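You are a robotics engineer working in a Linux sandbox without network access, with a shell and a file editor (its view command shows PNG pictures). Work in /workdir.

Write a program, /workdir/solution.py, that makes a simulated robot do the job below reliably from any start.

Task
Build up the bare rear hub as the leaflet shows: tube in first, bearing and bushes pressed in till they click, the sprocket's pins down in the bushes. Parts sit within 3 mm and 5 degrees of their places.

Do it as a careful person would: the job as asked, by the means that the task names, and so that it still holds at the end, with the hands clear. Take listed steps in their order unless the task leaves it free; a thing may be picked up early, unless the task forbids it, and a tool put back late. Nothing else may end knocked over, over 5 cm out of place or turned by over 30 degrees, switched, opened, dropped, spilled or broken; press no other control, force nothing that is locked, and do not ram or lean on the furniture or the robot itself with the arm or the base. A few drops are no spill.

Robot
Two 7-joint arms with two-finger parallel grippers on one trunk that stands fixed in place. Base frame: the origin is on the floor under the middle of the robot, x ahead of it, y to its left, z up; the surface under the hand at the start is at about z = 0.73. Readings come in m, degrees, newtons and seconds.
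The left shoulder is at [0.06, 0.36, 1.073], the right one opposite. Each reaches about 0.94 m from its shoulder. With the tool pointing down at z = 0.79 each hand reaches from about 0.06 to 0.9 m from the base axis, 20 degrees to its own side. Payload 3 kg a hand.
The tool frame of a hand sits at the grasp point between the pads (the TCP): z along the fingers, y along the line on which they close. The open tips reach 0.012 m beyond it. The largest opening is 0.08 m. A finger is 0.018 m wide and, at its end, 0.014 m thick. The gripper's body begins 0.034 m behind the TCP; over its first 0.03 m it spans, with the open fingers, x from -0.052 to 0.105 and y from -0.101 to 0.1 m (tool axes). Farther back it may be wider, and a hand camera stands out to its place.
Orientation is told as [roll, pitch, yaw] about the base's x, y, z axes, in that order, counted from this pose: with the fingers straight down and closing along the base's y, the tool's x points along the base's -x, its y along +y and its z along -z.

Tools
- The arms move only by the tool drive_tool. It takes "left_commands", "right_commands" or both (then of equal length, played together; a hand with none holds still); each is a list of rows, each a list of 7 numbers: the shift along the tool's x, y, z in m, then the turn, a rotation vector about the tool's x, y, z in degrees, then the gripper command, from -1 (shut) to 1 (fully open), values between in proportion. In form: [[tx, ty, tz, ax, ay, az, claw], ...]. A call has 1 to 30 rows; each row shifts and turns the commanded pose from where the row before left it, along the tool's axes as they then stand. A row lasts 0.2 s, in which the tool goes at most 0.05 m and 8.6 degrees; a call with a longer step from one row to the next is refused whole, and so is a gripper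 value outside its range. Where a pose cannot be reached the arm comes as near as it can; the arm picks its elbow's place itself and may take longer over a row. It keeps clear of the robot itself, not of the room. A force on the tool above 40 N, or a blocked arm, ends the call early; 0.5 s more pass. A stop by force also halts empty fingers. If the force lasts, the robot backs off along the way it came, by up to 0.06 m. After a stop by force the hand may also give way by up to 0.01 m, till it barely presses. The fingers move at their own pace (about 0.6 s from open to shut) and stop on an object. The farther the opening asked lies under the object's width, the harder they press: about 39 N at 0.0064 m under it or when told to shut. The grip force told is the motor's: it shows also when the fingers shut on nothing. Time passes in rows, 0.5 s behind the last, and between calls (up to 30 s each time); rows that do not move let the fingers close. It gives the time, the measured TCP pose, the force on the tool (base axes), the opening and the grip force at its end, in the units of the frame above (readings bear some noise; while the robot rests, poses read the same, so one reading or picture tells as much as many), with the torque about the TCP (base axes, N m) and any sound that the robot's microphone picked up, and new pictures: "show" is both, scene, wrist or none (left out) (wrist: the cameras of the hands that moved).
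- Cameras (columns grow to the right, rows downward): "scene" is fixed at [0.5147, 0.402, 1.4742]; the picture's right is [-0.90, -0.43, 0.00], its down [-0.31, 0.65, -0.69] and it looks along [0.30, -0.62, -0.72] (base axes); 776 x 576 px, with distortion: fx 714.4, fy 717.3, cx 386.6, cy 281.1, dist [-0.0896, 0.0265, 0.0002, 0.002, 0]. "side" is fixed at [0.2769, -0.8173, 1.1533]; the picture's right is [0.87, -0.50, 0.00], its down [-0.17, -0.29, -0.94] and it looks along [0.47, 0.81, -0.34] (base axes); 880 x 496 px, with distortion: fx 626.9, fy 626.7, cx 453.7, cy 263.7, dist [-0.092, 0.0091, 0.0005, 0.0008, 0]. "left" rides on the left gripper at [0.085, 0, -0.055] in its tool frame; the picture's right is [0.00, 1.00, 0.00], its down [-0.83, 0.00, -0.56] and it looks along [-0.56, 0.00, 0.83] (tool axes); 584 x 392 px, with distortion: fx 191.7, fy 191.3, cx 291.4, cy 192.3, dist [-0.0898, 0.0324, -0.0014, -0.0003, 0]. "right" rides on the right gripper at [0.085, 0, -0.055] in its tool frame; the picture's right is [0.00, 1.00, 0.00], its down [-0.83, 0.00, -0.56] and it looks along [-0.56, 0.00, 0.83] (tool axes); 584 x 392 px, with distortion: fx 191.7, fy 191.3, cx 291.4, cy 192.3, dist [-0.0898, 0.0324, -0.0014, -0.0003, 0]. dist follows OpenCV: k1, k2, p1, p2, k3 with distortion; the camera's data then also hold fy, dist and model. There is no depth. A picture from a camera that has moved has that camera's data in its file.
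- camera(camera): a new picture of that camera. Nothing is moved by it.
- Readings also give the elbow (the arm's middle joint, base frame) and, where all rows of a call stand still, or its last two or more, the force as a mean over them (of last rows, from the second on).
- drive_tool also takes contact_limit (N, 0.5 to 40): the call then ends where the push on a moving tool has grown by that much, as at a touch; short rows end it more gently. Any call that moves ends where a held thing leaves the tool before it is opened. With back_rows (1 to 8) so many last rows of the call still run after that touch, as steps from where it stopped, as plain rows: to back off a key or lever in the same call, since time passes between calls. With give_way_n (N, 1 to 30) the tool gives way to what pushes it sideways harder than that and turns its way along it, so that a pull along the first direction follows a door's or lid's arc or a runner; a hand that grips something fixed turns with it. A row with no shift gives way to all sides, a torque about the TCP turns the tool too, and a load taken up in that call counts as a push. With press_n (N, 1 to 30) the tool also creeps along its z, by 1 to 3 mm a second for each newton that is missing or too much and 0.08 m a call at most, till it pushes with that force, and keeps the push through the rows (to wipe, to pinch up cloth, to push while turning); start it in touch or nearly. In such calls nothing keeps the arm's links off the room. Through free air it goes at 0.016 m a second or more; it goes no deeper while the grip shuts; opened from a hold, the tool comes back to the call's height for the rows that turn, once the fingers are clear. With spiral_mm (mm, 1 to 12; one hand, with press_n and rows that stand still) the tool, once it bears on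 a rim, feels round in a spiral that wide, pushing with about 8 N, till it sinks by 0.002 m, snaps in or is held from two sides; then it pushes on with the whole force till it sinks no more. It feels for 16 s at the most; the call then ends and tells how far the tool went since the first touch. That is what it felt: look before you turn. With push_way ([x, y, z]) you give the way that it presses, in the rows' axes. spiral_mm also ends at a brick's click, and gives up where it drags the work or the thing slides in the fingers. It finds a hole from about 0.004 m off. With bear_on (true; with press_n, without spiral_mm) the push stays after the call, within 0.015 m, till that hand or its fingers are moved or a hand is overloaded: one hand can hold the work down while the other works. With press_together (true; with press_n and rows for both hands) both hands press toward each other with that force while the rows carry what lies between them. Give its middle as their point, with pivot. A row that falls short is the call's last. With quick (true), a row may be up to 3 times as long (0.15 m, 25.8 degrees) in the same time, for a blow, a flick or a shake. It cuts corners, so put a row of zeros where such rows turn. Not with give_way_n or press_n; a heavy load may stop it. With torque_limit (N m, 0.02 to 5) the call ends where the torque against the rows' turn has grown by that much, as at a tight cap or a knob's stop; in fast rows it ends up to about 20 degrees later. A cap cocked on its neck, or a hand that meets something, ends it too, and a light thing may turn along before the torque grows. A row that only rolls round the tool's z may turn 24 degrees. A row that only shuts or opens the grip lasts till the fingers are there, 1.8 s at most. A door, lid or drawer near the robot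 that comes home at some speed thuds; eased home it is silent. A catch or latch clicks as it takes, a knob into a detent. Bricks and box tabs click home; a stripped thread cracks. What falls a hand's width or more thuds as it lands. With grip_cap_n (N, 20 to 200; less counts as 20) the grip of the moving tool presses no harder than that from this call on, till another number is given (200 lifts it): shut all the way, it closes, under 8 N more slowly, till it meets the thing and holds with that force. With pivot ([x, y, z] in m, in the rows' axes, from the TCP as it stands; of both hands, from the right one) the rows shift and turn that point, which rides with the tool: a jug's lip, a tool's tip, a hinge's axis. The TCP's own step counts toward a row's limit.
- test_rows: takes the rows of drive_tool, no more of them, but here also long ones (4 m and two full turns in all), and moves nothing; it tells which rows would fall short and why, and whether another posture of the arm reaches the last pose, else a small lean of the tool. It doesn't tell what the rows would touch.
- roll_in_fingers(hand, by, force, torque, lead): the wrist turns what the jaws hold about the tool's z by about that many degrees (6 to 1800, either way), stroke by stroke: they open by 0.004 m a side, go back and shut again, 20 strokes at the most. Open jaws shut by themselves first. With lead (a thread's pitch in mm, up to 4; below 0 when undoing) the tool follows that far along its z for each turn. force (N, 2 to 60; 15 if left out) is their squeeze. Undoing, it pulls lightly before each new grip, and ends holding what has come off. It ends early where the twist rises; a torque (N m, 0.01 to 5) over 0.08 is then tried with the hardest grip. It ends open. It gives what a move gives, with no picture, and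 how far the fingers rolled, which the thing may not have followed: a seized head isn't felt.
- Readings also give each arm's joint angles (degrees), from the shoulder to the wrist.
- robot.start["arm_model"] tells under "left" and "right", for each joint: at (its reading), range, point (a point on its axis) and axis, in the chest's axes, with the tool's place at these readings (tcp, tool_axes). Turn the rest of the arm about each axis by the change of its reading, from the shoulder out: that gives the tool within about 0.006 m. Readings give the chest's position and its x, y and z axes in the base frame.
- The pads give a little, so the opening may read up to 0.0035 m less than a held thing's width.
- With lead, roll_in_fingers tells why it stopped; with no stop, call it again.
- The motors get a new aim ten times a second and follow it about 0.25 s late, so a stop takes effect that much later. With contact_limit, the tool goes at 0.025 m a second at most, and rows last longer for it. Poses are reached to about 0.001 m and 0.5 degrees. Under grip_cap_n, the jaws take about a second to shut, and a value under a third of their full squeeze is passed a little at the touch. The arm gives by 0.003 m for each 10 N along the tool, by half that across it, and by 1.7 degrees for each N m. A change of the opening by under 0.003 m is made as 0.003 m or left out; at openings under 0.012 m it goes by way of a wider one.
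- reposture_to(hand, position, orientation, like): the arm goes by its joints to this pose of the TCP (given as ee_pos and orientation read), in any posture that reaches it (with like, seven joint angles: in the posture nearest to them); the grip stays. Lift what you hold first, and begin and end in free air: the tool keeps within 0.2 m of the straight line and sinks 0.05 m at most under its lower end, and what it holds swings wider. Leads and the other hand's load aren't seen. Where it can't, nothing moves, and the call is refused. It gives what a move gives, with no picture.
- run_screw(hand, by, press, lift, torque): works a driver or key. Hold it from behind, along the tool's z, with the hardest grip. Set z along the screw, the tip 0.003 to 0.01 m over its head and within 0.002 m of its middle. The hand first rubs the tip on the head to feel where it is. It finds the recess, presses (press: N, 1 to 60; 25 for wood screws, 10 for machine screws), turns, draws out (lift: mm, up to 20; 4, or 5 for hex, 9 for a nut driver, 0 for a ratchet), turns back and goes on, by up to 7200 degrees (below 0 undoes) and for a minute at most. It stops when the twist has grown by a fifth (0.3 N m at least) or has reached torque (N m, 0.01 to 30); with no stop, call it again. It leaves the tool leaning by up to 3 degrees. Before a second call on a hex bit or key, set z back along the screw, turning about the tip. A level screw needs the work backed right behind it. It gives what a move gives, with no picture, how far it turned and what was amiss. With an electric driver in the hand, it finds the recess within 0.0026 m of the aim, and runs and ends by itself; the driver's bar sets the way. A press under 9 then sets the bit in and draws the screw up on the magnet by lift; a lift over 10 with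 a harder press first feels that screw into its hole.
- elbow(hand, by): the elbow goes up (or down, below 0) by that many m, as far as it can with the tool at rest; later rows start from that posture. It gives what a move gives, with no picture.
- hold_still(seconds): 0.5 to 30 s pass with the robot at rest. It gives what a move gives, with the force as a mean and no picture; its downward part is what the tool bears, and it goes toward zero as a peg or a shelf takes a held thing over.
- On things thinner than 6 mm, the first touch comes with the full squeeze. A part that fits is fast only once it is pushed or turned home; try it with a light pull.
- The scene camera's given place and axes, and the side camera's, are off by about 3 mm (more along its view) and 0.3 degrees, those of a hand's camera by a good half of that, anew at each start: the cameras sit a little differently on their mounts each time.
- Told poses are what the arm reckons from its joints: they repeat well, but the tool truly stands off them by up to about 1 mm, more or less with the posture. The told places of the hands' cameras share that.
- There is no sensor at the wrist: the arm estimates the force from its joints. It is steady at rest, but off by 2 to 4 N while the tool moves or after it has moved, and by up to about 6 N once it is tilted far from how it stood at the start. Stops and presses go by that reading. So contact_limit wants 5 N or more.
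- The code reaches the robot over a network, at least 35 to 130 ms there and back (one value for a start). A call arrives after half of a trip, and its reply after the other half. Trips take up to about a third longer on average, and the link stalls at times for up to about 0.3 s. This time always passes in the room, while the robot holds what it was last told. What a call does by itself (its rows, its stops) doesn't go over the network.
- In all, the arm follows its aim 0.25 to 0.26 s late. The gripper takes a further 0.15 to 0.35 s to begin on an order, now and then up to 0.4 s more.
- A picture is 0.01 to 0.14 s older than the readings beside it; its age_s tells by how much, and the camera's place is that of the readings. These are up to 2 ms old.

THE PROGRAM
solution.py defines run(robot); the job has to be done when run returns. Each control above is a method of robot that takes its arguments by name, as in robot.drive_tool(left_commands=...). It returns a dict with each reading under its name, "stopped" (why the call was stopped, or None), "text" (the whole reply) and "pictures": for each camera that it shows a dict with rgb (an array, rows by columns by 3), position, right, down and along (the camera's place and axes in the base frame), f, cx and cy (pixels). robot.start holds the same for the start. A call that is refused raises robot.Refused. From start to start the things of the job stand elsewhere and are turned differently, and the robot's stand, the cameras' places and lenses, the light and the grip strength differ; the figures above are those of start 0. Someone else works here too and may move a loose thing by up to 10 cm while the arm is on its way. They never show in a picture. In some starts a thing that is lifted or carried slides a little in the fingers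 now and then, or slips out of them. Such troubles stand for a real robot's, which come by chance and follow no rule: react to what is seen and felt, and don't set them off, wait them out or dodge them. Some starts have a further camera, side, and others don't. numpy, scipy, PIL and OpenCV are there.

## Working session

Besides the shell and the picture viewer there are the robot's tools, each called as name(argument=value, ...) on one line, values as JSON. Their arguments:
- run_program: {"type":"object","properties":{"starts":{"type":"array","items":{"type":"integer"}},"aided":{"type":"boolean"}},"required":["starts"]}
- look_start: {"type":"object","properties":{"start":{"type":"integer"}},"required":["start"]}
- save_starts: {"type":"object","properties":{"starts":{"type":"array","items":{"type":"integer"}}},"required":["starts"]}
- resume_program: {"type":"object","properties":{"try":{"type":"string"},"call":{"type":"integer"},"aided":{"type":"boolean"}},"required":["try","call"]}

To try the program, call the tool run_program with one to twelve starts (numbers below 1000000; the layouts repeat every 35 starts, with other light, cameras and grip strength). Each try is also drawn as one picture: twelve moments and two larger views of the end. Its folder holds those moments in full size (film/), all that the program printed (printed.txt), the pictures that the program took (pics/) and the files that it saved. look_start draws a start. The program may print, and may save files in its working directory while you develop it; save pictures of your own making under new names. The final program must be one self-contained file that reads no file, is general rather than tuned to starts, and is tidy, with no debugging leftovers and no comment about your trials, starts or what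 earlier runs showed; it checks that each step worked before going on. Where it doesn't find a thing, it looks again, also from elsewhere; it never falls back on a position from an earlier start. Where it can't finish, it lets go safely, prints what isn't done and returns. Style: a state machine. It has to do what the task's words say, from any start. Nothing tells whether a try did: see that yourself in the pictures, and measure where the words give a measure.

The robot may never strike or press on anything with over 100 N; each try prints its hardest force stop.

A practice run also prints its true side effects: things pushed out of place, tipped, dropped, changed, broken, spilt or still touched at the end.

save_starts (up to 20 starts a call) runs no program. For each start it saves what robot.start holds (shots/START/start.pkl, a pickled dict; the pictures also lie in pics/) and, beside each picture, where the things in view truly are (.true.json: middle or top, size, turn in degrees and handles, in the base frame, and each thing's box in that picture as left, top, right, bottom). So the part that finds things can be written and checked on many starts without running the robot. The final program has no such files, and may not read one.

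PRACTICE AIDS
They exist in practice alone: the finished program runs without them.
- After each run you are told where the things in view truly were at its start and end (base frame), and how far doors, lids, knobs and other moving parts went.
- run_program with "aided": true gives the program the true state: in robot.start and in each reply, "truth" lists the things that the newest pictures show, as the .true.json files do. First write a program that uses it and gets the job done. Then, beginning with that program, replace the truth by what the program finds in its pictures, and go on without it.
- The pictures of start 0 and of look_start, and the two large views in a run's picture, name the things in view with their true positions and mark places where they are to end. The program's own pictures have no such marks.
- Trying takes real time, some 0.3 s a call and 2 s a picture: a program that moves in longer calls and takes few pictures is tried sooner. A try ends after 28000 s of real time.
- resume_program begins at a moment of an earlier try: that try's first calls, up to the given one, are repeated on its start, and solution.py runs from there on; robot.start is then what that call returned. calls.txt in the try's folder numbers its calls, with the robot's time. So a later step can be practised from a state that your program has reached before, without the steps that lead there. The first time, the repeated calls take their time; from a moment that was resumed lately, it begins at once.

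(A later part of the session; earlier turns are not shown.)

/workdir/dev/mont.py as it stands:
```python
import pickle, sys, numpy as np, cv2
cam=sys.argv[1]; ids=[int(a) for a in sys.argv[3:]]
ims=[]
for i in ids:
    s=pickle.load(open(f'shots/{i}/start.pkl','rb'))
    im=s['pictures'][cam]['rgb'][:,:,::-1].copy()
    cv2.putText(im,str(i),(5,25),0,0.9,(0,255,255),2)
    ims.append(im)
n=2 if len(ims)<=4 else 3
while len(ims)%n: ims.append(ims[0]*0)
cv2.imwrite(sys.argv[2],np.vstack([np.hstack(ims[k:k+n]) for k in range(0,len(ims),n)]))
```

View /workdir/dev/m1.png

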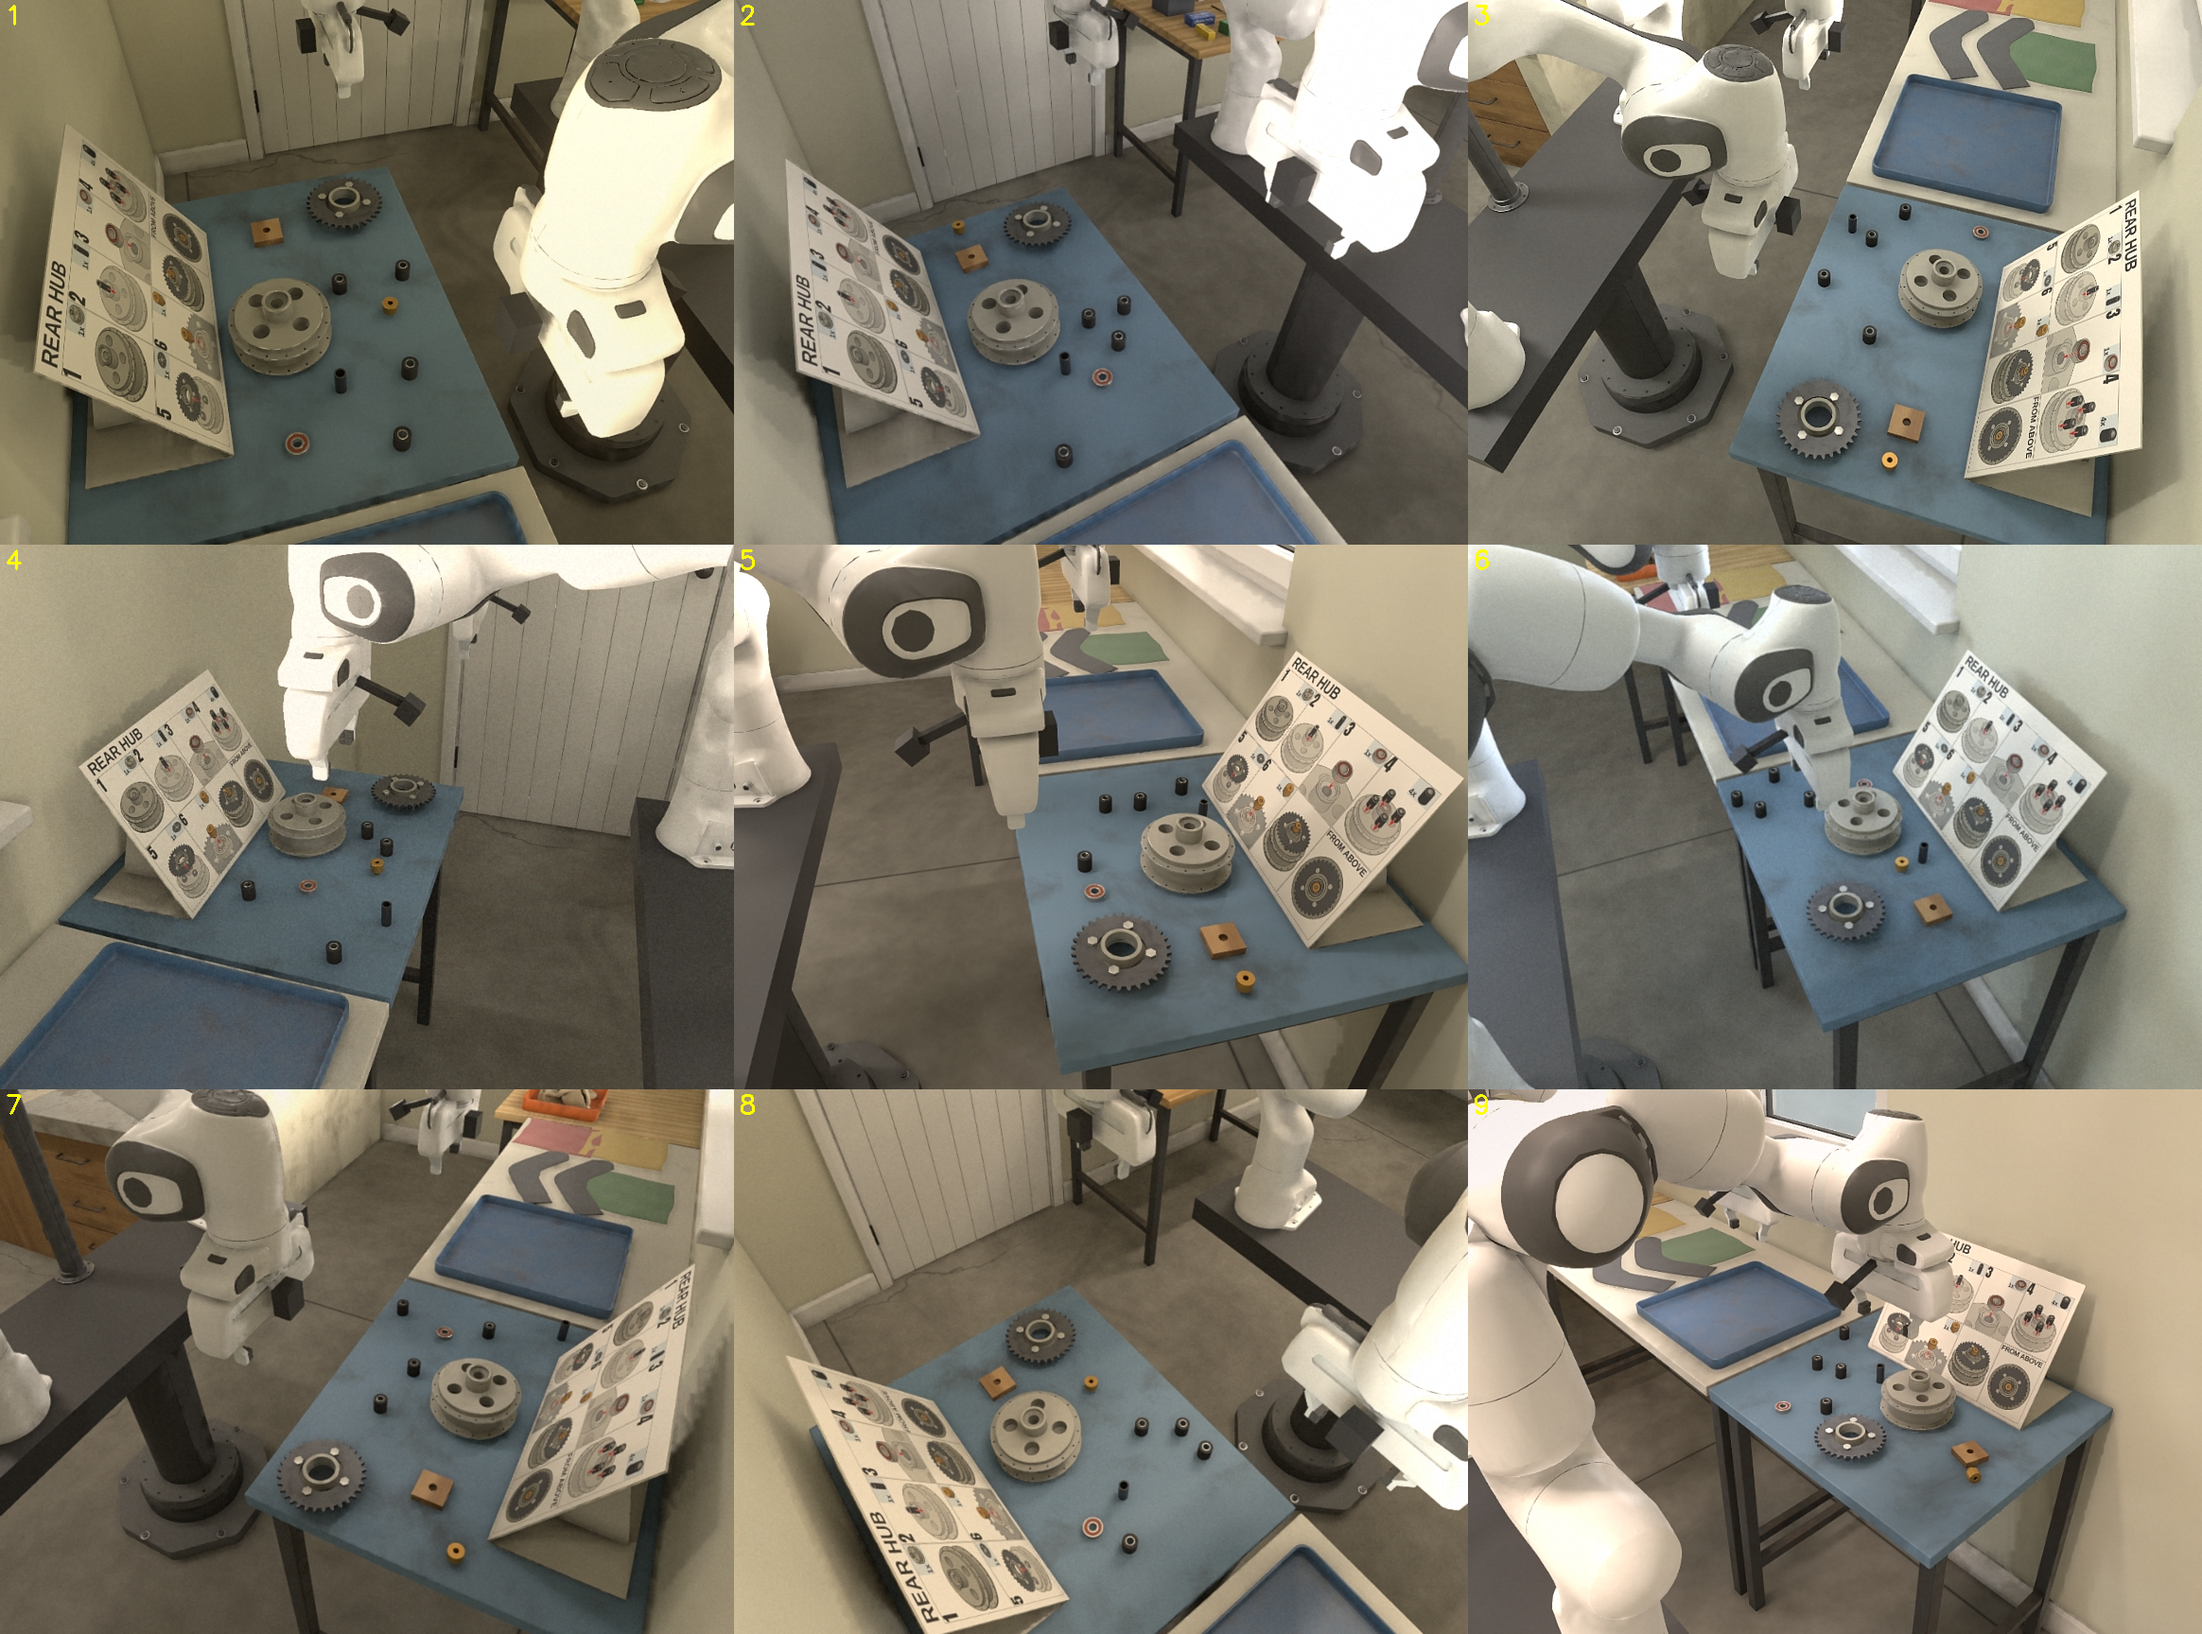

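View /workdir/dev/leaf.png

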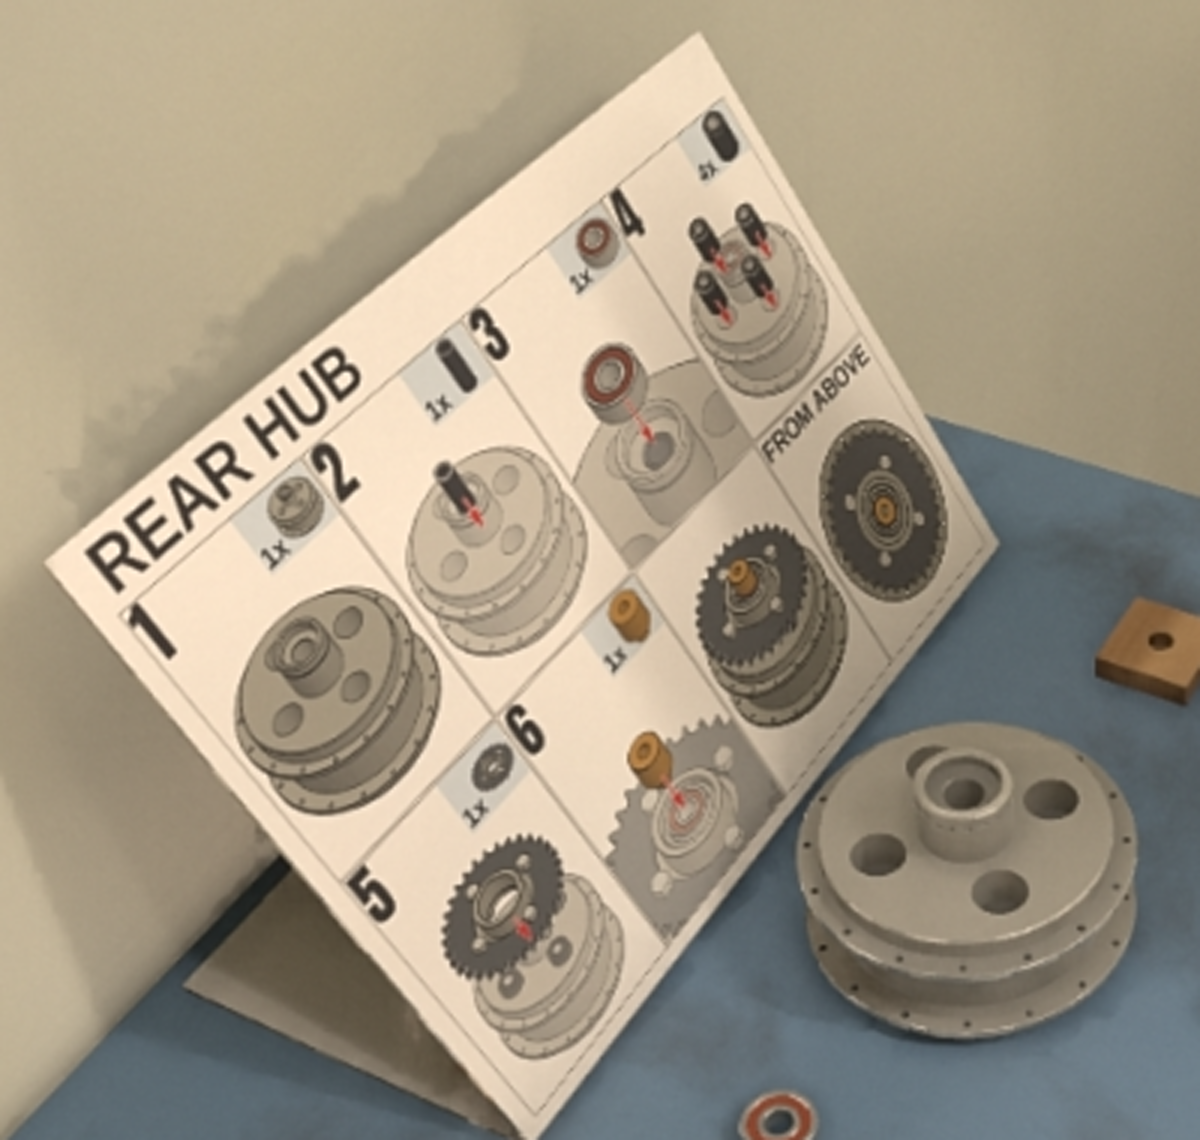

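View /workdir/dev/leaf2.png

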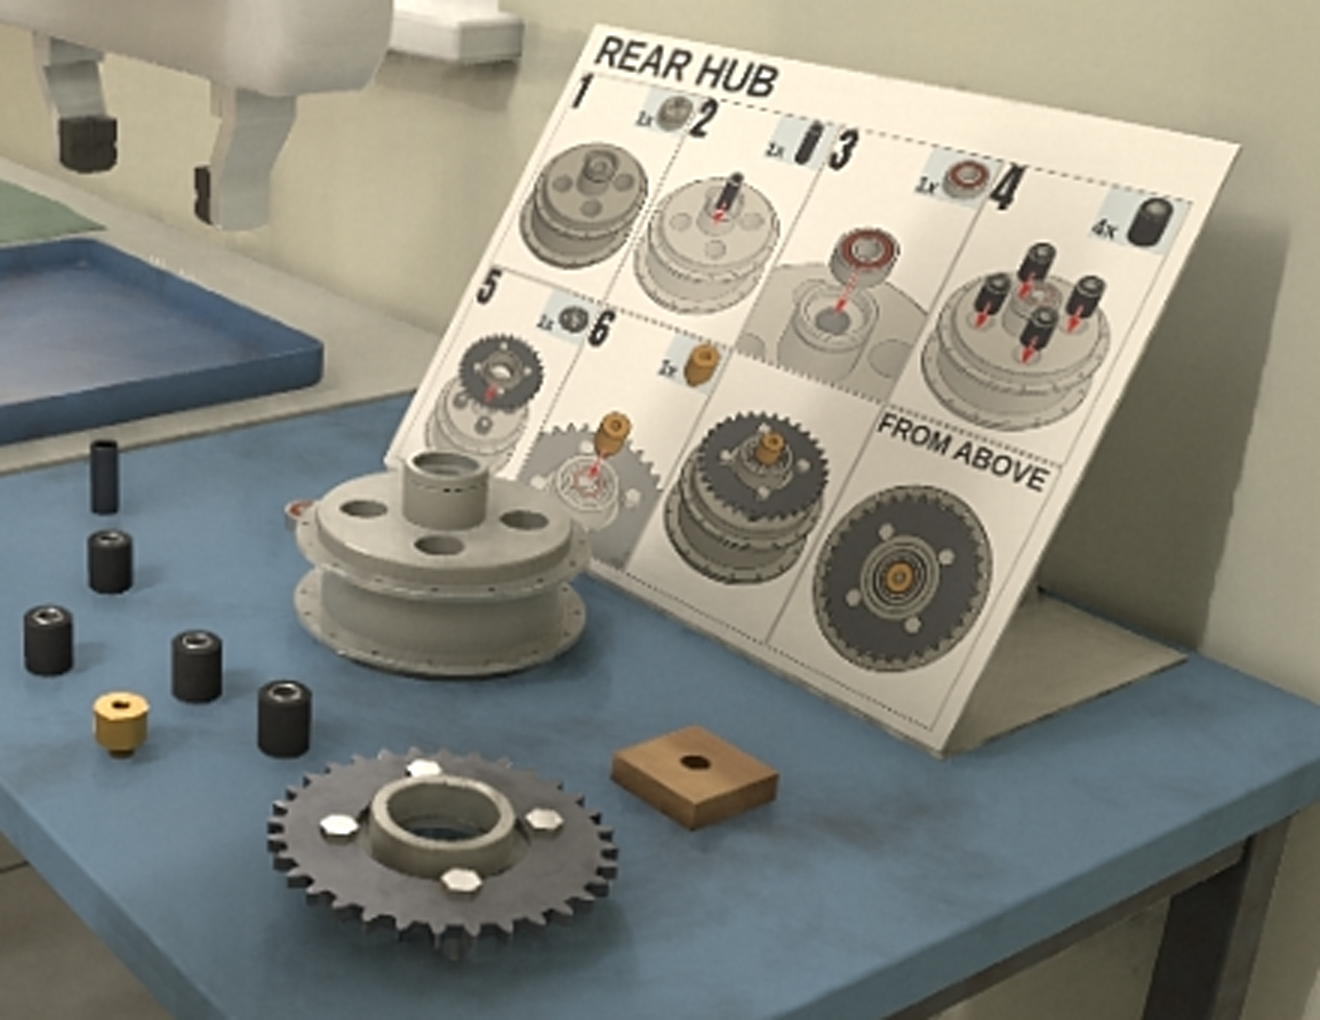

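```bash
cd /workdir; cat > dev/summ2.py <<'E'
import pickle, json, glob, numpy as np
import matplotlib
E
cat > dev/summ2.py <<'E'
import pickle, json, glob, numpy as np
def truth(i):
    th={}
    for f in glob.glob(f'shots/{i}/pics/*.true.json'):
        for t in json.load(open(f))['things']:
            th[(t['name'],tuple(t['centre']))]=t
    return list(th.values())
if __name__=='__main__':
  for i in range(35):
    T=truth(i)
    g=lambda n:[t for t in T if t['name']==n]
    f=lambda t:'(%.3f %.3f%s)'%(t['centre'][0],t['centre'][1],'' if t['tilt']==0 and abs(t['foot_top_z'][0]-.73)<.001 else ' T%s %s'%(t['tilt'],t['foot_top_z']))
    print(i,'hub',f(g('bare rear hub')[0]),g('bare rear hub')[0]['yaw'],'spr',f(g('rear sprocket')[0]),'tube',f(g('black bearing spacer tube')[0]),'brg',f(g('sealed wheel bearing')[0]),'col',f(g('axle collar')[0]),'blk',[f(t) for t in g('collar block')],'bush',*[f(t) for t in g('rubber cush bush')],[f(t) for t in g('rear hub leaflet')])
E
python3 dev/summ2.py
```

```text
0 hub (0.833 -0.131) -86.0 spr (0.682 -0.326) tube (0.756 0.088) brg (0.849 0.008) col (0.628 -0.167) blk ['(0.825 -0.320)'] bush (0.694 -0.198) (0.638 -0.076) (0.686 -0.135) (0.709 -0.007) []
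1 hub (0.786 0.048) -92.0 spr (0.631 -0.191) tube (0.722 0.158) brg (0.797 0.228) col (0.617 0.046) blk ['(0.775 -0.170)'] bush (0.576 -0.020) (0.621 0.159) (0.681 -0.018) (0.664 0.260) ['(0.976 0.011)']
2 hub (0.762 -0.075) -87.0 spr (0.630 -0.285) tube (0.723 0.036) brg (0.679 0.077) col (0.771 -0.359) blk ['(0.775 -0.270)'] bush (0.788 0.168) (0.647 -0.032) (0.626 0.032) (0.580 -0.029) []
3 hub (0.773 0.041) -106.0 spr (0.641 -0.260) tube (0.575 0.146) brg (0.825 0.216) col (0.765 -0.290) blk ['(0.775 -0.220)'] bush (0.676 -0.086) (0.561 0.006) (0.621 0.127) (0.667 0.217) []
4 hub (0.778 -0.174) -90.0 spr (0.634 -0.356) tube (0.568 0.021) brg (0.720 -0.025) col (0.619 -0.104) blk ['(0.775 -0.320)'] bush (0.623 0.121) (0.810 0.023) (0.668 -0.208) (0.618 -0.166) []
5 hub (0.780 -0.050) -90.0 spr (0.628 -0.220) tube (0.850 0.060) brg (0.621 -0.085) col (0.773 -0.300) blk ['(0.775 -0.220)'] bush (0.619 -0.019) (0.752 0.121) (0.688 0.129) (0.843 0.153) []
6 hub (0.747 0.013) 2.0 spr (0.631 -0.176) tube (0.816 -0.103) brg (0.804 0.133) col (0.769 -0.110) blk ['(0.775 -0.220)'] bush (0.636 0.228) (0.679 0.127) (0.577 0.134) (0.542 0.183) ['(0.975 -0.055)']
7 hub (0.776 0.018) -95.0 spr (0.618 -0.229) tube (0.875 0.269) brg (0.665 0.176) col (0.842 -0.258) blk ['(0.775 -0.170)'] bush (0.563 0.204) (0.650 0.053) (0.633 -0.054) (0.742 0.213) []
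8 hub (0.832 -0.177) -85.0 spr (0.706 -0.354) tube (0.776 -0.017) brg (0.847 -0.003) col (0.693 -0.211) blk ['(0.825 -0.320)'] bush (0.623 0.010) (0.677 -0.089) (0.820 0.052) (0.623 -0.046) []
9 hub (0.789 -0.180) -83.0 spr (0.613 -0.169) tube (0.809 -0.057) brg (0.592 0.005) col (0.711 -0.381 T90 [0.727, 0.756]) blk ['(0.755 -0.341)'] bush (0.760 0.014) (0.744 0.073) (0.652 -0.059) (0.877 0.128) []
10 hub (0.791 -0.084) -87.0 spr (0.632 -0.270) tube (0.638 0.178) brg (0.836 0.146) col (0.664 -0.050) blk ['(0.775 -0.220)'] bush (0.781 0.209) (0.678 0.012) (0.796 0.073) (0.710 0.081) []
11 hub (0.788 -0.082) -94.0 spr (0.598 -0.161) tube (0.794 0.224) brg (0.675 0.134) col (0.623 -0.010) blk ['(0.775 -0.220)'] bush (0.798 0.054) (0.685 0.046) (0.580 0.170) (0.671 0.218) []
12 hub (0.817 -0.037) -93.0 spr (0.695 -0.210) tube (0.691 -0.040) brg (0.688 0.226) col (0.683 -0.083) blk [] bush (0.677 0.027) (0.765 0.090) (0.794 0.187) (0.609 0.071) []
13 hub (0.786 -0.191) -87.0 spr (0.586 -0.127) tube (0.812 -0.025) brg (0.811 0.115) col (0.637 -0.298) blk ['(0.775 -0.320)'] bush (0.634 0.031) (0.637 0.127) (0.832 -0.067) (0.685 0.087) []
14 hub (0.750 0.003) -177.0 spr (0.606 -0.212) tube (0.668 0.281) brg (0.727 0.224) col (0.625 -0.055) blk ['(0.775 -0.170)'] bush (0.846 0.167) (0.681 0.151) (0.623 0.135) (0.846 0.254) []
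15 hub (0.792 0.031) -89.0 spr (0.627 -0.106) tube (0.841 0.176) brg (0.595 0.249) col (0.805 -0.096) blk ['(0.775 -0.170)'] bush (0.633 0.072) (0.709 0.172) (0.666 0.251) (0.596 0.147) []
16 hub (0.784 -0.001) -93.0 spr (0.611 -0.094) tube (0.594 0.035) brg (0.828 0.216) col (0.841 -0.193) blk ['(0.775 -0.270)'] bush (0.673 -0.210) (0.768 -0.149) (0.674 0.157) (0.597 0.166) []
17 hub (0.780 -0.050) -90.0 spr (0.638 -0.235) tube (0.808 0.061) brg (0.615 0.027) col (0.728 0.136) blk ['(0.775 -0.220)'] bush (0.577 -0.059) (0.777 0.207) (0.673 -0.086) (0.840 0.232) []
18 hub (0.760 -0.120) -84.0 spr (0.627 -0.319) tube (0.813 0.083) brg (0.713 0.028) col (0.587 -0.207) blk ['(0.775 -0.270)'] bush (0.601 -0.132) (0.847 0.002) (0.661 0.071) (0.566 0.003) ['(0.984 -0.100)']
19 hub (0.725 0.069) -158.0 spr (0.629 -0.166) tube (0.897 0.295) brg (0.692 0.264) col (0.844 -0.124) blk ['(0.775 -0.120)'] bush (0.707 0.332) (0.618 0.209) (0.753 0.217) (0.584 0.034) []
20 hub (0.691 0.091) 31.0 spr (0.517 -0.002) tube (0.729 0.226) brg (0.631 -0.045) col (0.667 -0.151) blk ['(0.605 -0.138)'] bush (0.733 -0.047) (0.828 0.238) (0.858 0.070) (0.839 0.008) ['(0.872 -0.165)']
21 hub (0.788 0.029) -85.0 spr (0.583 -0.131) tube (0.734 0.165) brg (0.782 0.340) col (0.837 -0.084) blk ['(0.775 -0.120)'] bush (0.609 0.129) (0.624 0.046) (0.564 0.332) (0.611 0.233) []
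22 hub (0.759 -0.180) -89.0 spr (0.591 -0.192) tube (0.751 -0.050) brg (0.776 0.012) col (0.667 -0.396) blk ['(0.775 -0.320)'] bush (0.602 0.113) (0.674 -0.032) (0.659 -0.329) (0.797 0.121) []
23 hub (0.786 -0.011) -95.0 spr (0.619 -0.224) tube (0.588 0.033) brg (0.851 0.214) col (0.703 0.116) blk ['(0.775 -0.220)'] bush (0.627 0.113) (0.644 -0.105) (0.757 0.159) (0.674 0.184) []
24 hub (0.767 -0.092) 88.0 spr (0.644 -0.281) tube (0.674 0.116) brg (0.642 0.034) col (0.784 -0.202) blk ['(0.775 -0.270)'] bush (0.597 -0.046) (0.757 0.140) (0.597 0.098) (0.657 -0.123) []
25 hub (0.780 0.050) -90.0 spr (0.589 -0.090) tube (0.661 0.281) brg (0.550 0.211) col (0.774 -0.058) blk ['(0.775 -0.120)'] bush (0.565 0.071) (0.806 0.182) (0.694 0.173) (0.609 0.120) ['(0.975 0.004)']
26 hub (0.782 -0.101) -91.0 spr (0.599 -0.297) tube (0.708 0.043) brg (0.710 0.108) col (0.753 0.040) blk ['(0.775 -0.270)'] bush (0.580 -0.061) (0.632 -0.091) (0.805 0.126) (0.591 -0.144) []
27 hub (0.784 -0.042) -90.0 spr (0.637 -0.256) tube (0.607 0.066) brg (0.766 0.112) col (0.665 -0.094) blk ['(0.775 -0.220)'] bush (0.842 0.135) (0.801 -0.161) (0.612 -0.116) (0.635 0.192) []
28 hub (0.787 -0.094) -172.0 spr (0.594 -0.310) tube (0.628 0.190) brg (0.820 0.097) col (0.656 -0.137) blk ['(0.775 -0.270)'] bush (0.752 0.143) (0.618 -0.054) (0.581 -0.191) (0.765 0.048) []
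29 hub (0.789 -0.046) -87.0 spr (0.630 -0.232) tube (0.717 0.066) brg (0.666 0.001) col (0.856 -0.176) blk ['(0.775 -0.220)'] bush (0.670 -0.075) (0.718 0.195) (0.601 -0.053) (0.801 0.093) []
30 hub (0.686 -0.167) 5.0 spr (0.639 -0.344) tube (0.802 -0.210) brg (0.586 0.056) col (0.693 -0.002) blk ['(0.775 -0.320)'] bush (0.572 -0.013) (0.644 0.059) (0.645 -0.057) (0.821 0.140) []
31 hub (0.822 -0.123) 92.0 spr (0.683 -0.336) tube (0.613 0.054) brg (0.710 -0.050) col (0.871 -0.274) blk ['(0.825 -0.270)'] bush (0.686 0.048) (0.637 -0.112) (0.739 0.145) (0.622 -0.174) []
32 hub (0.784 -0.116) -83.0 spr (0.621 -0.305) tube (0.855 -0.241) brg (0.584 -0.181) col (0.848 0.033) blk ['(0.775 -0.270)'] bush (0.645 0.068) (0.646 -0.194) (0.614 -0.066) (0.663 -0.133) []
33 hub (0.772 0.024) -105.0 spr (0.638 -0.214) tube (0.650 0.050) brg (0.675 0.156) col (0.650 -0.014) blk ['(0.775 -0.170)'] bush (0.786 -0.099) (0.776 0.214) (0.825 0.243) (0.624 -0.117) []
34 hub (0.645 0.017) 6.0 spr (0.623 -0.163) tube (0.646 0.328) brg (0.619 0.267) col (0.769 -0.185) blk ['(0.775 -0.120)'] bush (0.626 0.147) (0.811 0.009) (0.813 0.219) (0.550 0.227) []
```

look_start(start=9)

```text
time_s: 0.0
left_ee_pos: [0.6519, 0.1745, 1.0532]
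left_orientation: [0.0, 0.0, 0.0]
left_ft_force: [0.0, 0.0, 0.0]
left_moment: [0.0, 0.0, 0.0]
left_finger_gap: 0.0799
left_finger_force: 0.0
left_joint angles: [13.1, 13.3, 4.7, 103.8, -1.2, 62.9, 18.2]
left_elbow: [0.2069, 0.319, 1.3621]
right_ee_pos: [0.5532, -0.3022, 1.0835]
right_orientation: [-0.1, -0.1, 0.0]
right_ft_force: [0.0, 0.0, 0.0]
right_moment: [0.0, 0.0, 0.0]
right_finger_gap: 0.0799
right_finger_force: 0.0
right_joint angles: [2.3, -9.3, 4.3, 127.3, 0.7, 61.9, 6.2]
right_elbow: [0.0899, -0.353, 1.3981]
chest position: [0.0, 0.0, 1.0731]
chest axes: [[1.0, 0.0, 0.0], [0.0, 1.0, 0.0], [0.0, 0.0, 1.0]]
pictures: runs/003_start9/pics/000_scene.png, runs/003_start9/pics/000_right.png, runs/003_start9/pics/000_left.png, runs/003_start9/pics/000_side.png
```

View /workdir/runs/003_start9/pics/000_side.png

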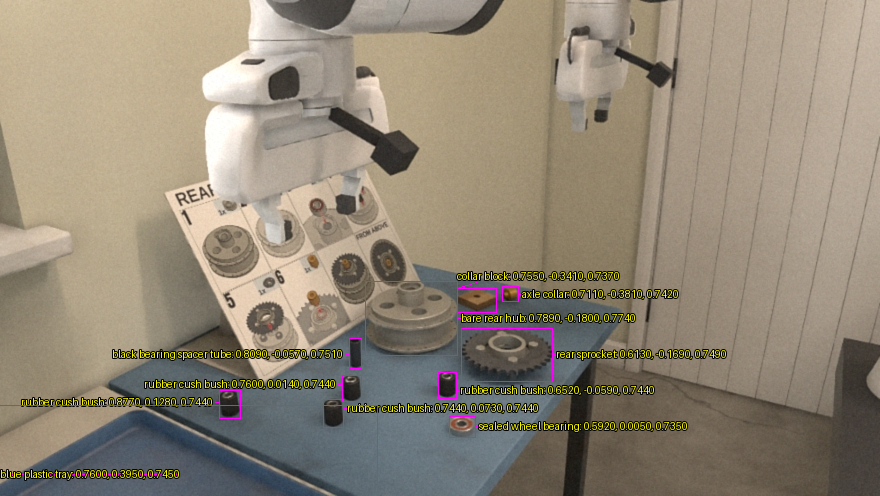

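```bash
cd /workdir; python3 dev/mont.py scene dev/m1.png 12 13 14 16 19 20 22 30 34
```

```text
(no output)
```

View /workdir/dev/m1.png

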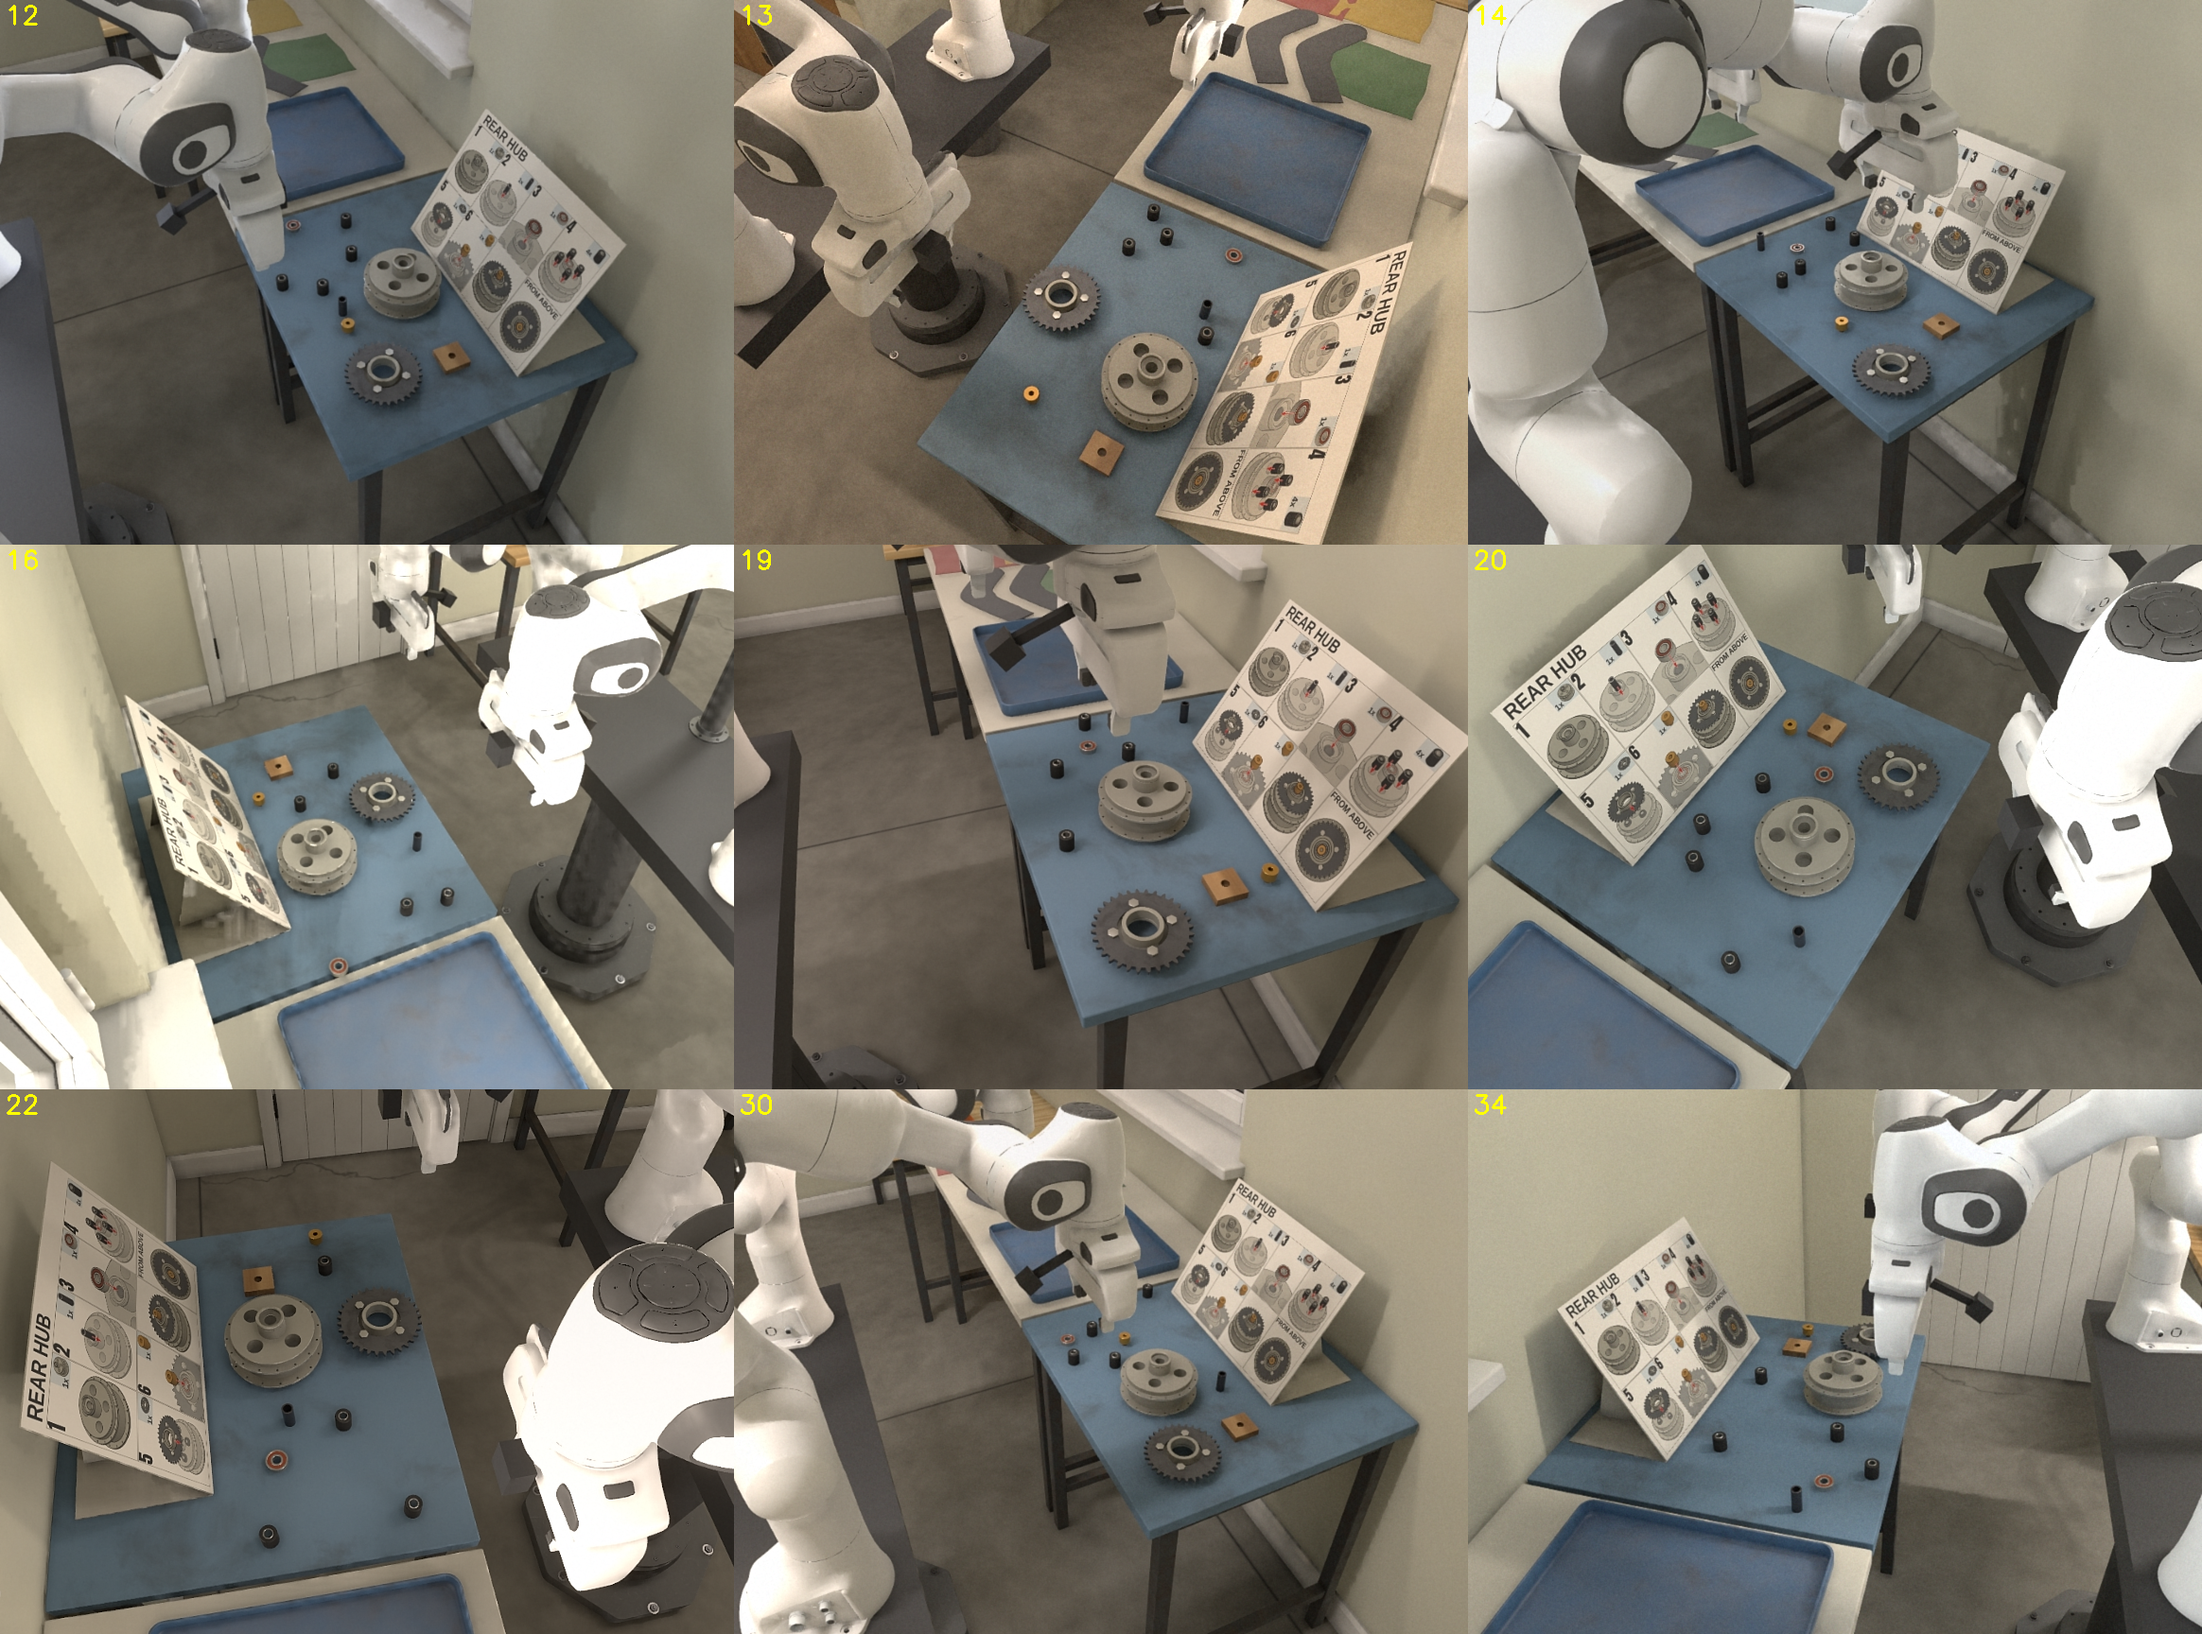

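```bash
cd /workdir; cat > dev/lib0.py <<'E'
import numpy as np, math
from scipy.spatial.transform import Rotation as Rot
R0=np.diag([-1.,1.,-1.])
def rpy(o): return Rot.from_euler('xyz',o,degrees=True).as_matrix()@R0
def Rz(a): return Rot.from_euler('z',a,degrees=True).as_matrix()
def Ry(a): return Rot.from_euler('y',a,degrees=True).as_matrix()
def toolR(yaw,tilt=0):
    # tilt>0 : fingers point toward the camera side (camera raised)
    return Rz(yaw)@R0@Ry(tilt)
class Bot:
    def __init__(s,robot):
        s.r=robot; s.last=robot.start; s.grip={'left':1.,'right':1.}
    def pose(s,h):
        return np.array(s.last[h+'_ee_pos']),rpy(s.last[h+'_orientation'])
    def rows(s,h,p,R,step=0.04,ang=8.0,start=None,grip=None):
        p0,Ra=start or s.pose(h)
        rv=Rot.from_matrix(Ra.T@R).as_rotvec()
        n=max(1,math.ceil(np.linalg.norm(p-p0)/step),math.ceil(np.degrees(np.linalg.norm(rv))/ang))
        out=[]
        g=s.grip[h] if grip is None else grip
        for k in range(n):
            Rk=Ra@Rot.from_rotvec(rv*k/n).as_matrix()
            out.append([*(Rk.T@(p-p0)/n),*np.degrees(rv/n),g])
        return [[float(x) for x in r] for r in out]
    def drive(s,h,rows,**kw):
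        s.grip[h]=rows[-1][6]
        for k in range(0,len(rows),30):
            s.last=s.r.drive_tool(**{h+'_commands':rows[k:k+30]},**kw)
            if s.last['stopped']: break
        return s.last
    def move(s,h,p,R,step=0.04,ang=8.0,grip=None,**kw):
        p=np.array(p,float)
        r=s.drive(h,s.rows(h,p,R,step,ang,grip=grip),**kw)
        q,Q=s.pose(h)
        print('move',h,p.round(4),'err mm',((q-p)*1000).round(1),'deg',np.degrees(Rot.from_matrix(Q@R.T).as_rotvec()).round(2),'F',r[h+'_ft_force'],'gap',r[h+'_finger_gap'],r[h+'_joint angles'],'t',r['time_s'],r['stopped'] or '',r.get('sound',''))
        return r
    def look(s,c):
        r=s.r.camera(camera=c); return r
E
cat > solution.py <<'E'
import sys; sys.path.insert(0,'/workdir/dev')
from lib0 import *
def run(robot):
    b=Bot(robot)
    T={}
    for t in robot.start['truth']['things'] if isinstance(robot.start['truth'],dict) else robot.start['truth']:
        T.setdefault(t['name'],[]).append(t)
    print(T)
    hub=np.array(T['bare rear hub'][0]['centre']); spr=np.array(T['rear sprocket'][0]['centre'])
    r=b.move('left',[0.5,0.35,1.05],toolR(0))
    print(r['text']); print({k:v for k,v in r.items() if k not in('text','truth')})
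    h='right'
    b.move(h,[hub[0]-.06,hub[1],0.93],toolR(0)); r=b.look(h); print(r['text']); print(r.keys())
    b.move(h,[hub[0],hub[1],0.87],toolR(0)); b.look(h)
    b.move(h,[hub[0],hub[1],0.845],toolR(0)); b.look(h);b.look('side');b.look('scene')
    b.move(h,[hub[0],hub[1],0.87],toolR(45)); b.look(h)
    b.move(h,[hub[0],hub[1],0.87],toolR(90)); b.look(h);b.look('side');b.look('scene')
    b.move(h,[hub[0]-.03,hub[1],0.87],toolR(150,10)); b.look(h)
    b.move(h,[hub[0]-.03,hub[1],0.87],toolR(190,25)); b.look(h);b.look('side');b.look('scene')
    b.move(h,[hub[0]-.05,hub[1],0.845],toolR(190,30)); b.look(h)
    b.move(h,[hub[0]-.0,hub[1],0.845],toolR(190,25)); b.look(h)
    b.move(h,[hub[0]-.0,hub[1],0.90],toolR(190,25))
    b.move(h,[spr[0],spr[1],0.90],toolR(190,25))
    b.move(h,[spr[0]-.05,spr[1],0.80],toolR(190,30)); b.look(h)
    b.move(h,[spr[0]-.0,spr[1],0.80],toolR(100,0)); b.look(h)
    b.move(h,[spr[0]-.0,spr[1],0.80],toolR(0,0)); b.look(h)
    b.move(h,[spr[0]-.05,spr[1],0.80],toolR(0,-20)); b.look(h)
    b.move(h,[spr[0]-.10,spr[1],0.78],toolR(0,-30)); b.look(h)
    b.move(h,[spr[0]-.10,spr[1],0.9],toolR(0,0)); b.look(h)
E
```

```text
(no output)
```

run_program(starts=[22], aided=true)

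```text
start 22: the program ran to its end; ended at 30 s after 39 calls; force stops 0; side effects: none; picture: runs/004_start22/film.png
truly, at the start (base frame, m): bare rear hub middle [0.759, -0.18, 0.774], turned -89.0 degrees; black bearing spacer tube middle [0.751, -0.05, 0.751], turned 152.0 degrees; rear sprocket middle [0.591, -0.192, 0.749], turned -93.0 degrees; axle collar middle [0.667, -0.396, 0.742], turned 148.0 degrees; sealed wheel bearing middle [0.776, 0.012, 0.735], turned 105.0 degrees; rubber cush bush middle [0.602, 0.113, 0.744], turned -10.0 degrees; rubber cush bush middle [0.674, -0.032, 0.744], turned 0.0 degrees; rubber cush bush middle [0.659, -0.329, 0.744], turned 167.0 degrees; rubber cush bush middle [0.797, 0.121, 0.744], turned 70.0 degrees; collar block middle [0.775, -0.32, 0.737], turned -90.0 degrees; blue plastic tray middle [0.76, 0.395, 0.745], turned -90.0 degrees
truly, at the end (base frame, m): bare rear hub middle [0.759, -0.18, 0.774], turned -89.0 degrees; black bearing spacer tube middle [0.751, -0.05, 0.751], turned 152.0 degrees; rear sprocket middle [0.591, -0.192, 0.749], turned -93.0 degrees; axle collar middle [0.667, -0.396, 0.742], turned 148.0 degrees; sealed wheel bearing middle [0.776, 0.012, 0.735], turned 105.0 degrees; rubber cush bush middle [0.602, 0.113, 0.744], turned -10.0 degrees; rubber cush bush middle [0.674, -0.032, 0.744], turned 0.0 degrees; rubber cush bush middle [0.659, -0.329, 0.744], turned 167.0 degrees; rubber cush bush middle [0.797, 0.121, 0.744], turned 70.0 degrees; collar block middle [0.775, -0.32, 0.737], turned -90.0 degrees; blue plastic tray middle [0.76, 0.395, 0.745], turned -90.0 degrees
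, 44.2, 5.4, 83.2, -4.6, 52.9, 16.8] t 4.5  
move right [ 0.759 -0.18   0.845] err mm [0.  0.3 0.4] deg [-0.1 -0.3 -0.4] F [-1.6, 1.5, -0.1] gap 0.08 [10.6, 46.1, 5.0, 83.6, -4.8, 50.3, 17.5] t 5.5  
move right [ 0.759 -0.18   0.87 ] err mm [-0.5 -0.3  0.3] deg [-0.21 -0.07  0.4 ] F [0.5, -0.3, -0.8] gap 0.08 [4.1, 44.5, 13.3, 83.5, -11.9, 53.3, -24.5] t 7.5  
move right [ 0.759 -0.18   0.87 ] err mm [ 0.1  0.  -0.2] deg [0.3 0.3 0.1] F [0.5, 0.0, 0.4] gap 0.08 [-2.0, 46.2, 21.3, 82.8, -18.3, 54.7, -66.1] t 9.3  
move right [ 0.729 -0.18   0.87 ] err mm [ 0.2 -0.2 -0.2] deg [-0.15 -0.26 -0.2 ] F [1.4, 2.0, -0.5] gap 0.08 [-7.3, 39.8, 26.8, 97.8, -35.9, 43.5, -110.9] t 11.6  
move right [ 0.729 -0.18   0.87 ] err mm [-0.6  0.4  0.5] deg [ 0.27  0.05 -0.07] F [0.9, -2.1, -0.1] gap 0.08 [-14.1, 38.0, 28.1, 108.4, -53.4, 18.2, -136.3] t 13.5  
move right [ 0.709 -0.18   0.845] err mm [ 0.4  0.  -0.4] deg [-0.12  0.18 -0.05] F [2.1, -0.6, 0.7] gap 0.08 [-5.1, 37.1, 15.6, 111.0, -67.9, 7.5, -119.1] t 14.7  
move right [ 0.759 -0.18   0.845] err mm [ 0.  -0.2  0.7] deg [ 0.02 -0.1  -0.1 ] F [-0.7, -1.4, -0.8] gap 0.08 [-12.1, 44.8, 26.6, 100.5, -53.7, 19.4, -138.1] t 15.7  
move right [ 0.759 -0.18   0.9  ] err mm [-0.1 -0.5 -1.3] deg [ 0.03 -0.2  -0.1 ] F [-0.9, 0.4, -0.7] gap 0.08 [-15.7, 39.4, 31.5, 102.7, -49.0, 23.3, -142.1] t 16.7  
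move right [ 0.591 -0.192  0.9  ] err mm [ 0.2 -0.8  1. ] deg [-0.05 -0.21  0.16] F [1.4, 1.3, 0.4] gap 0.08 [-17.6, 15.8, 28.4, 136.4, -58.2, 7.9, -125.4] t 18.2  
move right [ 0.541 -0.192  0.8  ] err mm [-0.5  0.3  1.5] deg [ 0.05  0.21 -0.25] F [1.2, -1.4, 1.1] gap 0.08 [-11.4, 27.6, 23.1, 130.9, -127.1, 11.0, -58.0] t 19.4  
move right [ 0.591 -0.192  0.8  ] err mm [ 0.1  0.3 -0.8] deg [-0.28  0.46  0.1 ] F [-2.6, 1.4, -0.2] gap 0.08 [-15.5, 33.7, 31.2, 122.8, -32.8, 32.4, -60.1] t 22.4  
move right [ 0.591 -0.192  0.8  ] err mm [-0.3 -0.3  0.2] deg [ 0.2 -0.3  0.2] F [-0.6, 0.2, -1.9] gap 0.08 [3.1, 29.0, 13.3, 124.9, -13.9, 27.1, 27.0] t 25.7  
move right [ 0.541 -0.192  0.8  ] err mm [-0.2  0.   0.5] deg [0.28 0.1  0.  ] F [-1.0, -0.3, -1.3] gap 0.08 [38.3, 25.5, -23.3, 142.3, -36.5, -6.4, 55.7] t 26.9  
move right [ 0.491 -0.192  0.78 ] err mm [ 0.4  0.4 -0.7] deg [-0.   0.2  0.2] F [1.9, -0.5, 0.0] gap 0.08 [71.1, 40.4, -47.1, 152.5, -21.6, -29.8, 59.2] t 28.0  
move right [ 0.491 -0.192  0.9  ] err mm [-1.1  1.3  0.2] deg [-0.4 -0.5  0.1] F [2.4, 1.3, -1.0] gap 0.08 [25.1, 2.5, -3.5, 144.8, -0.7, 32.4, 22.1] t 29.5
```

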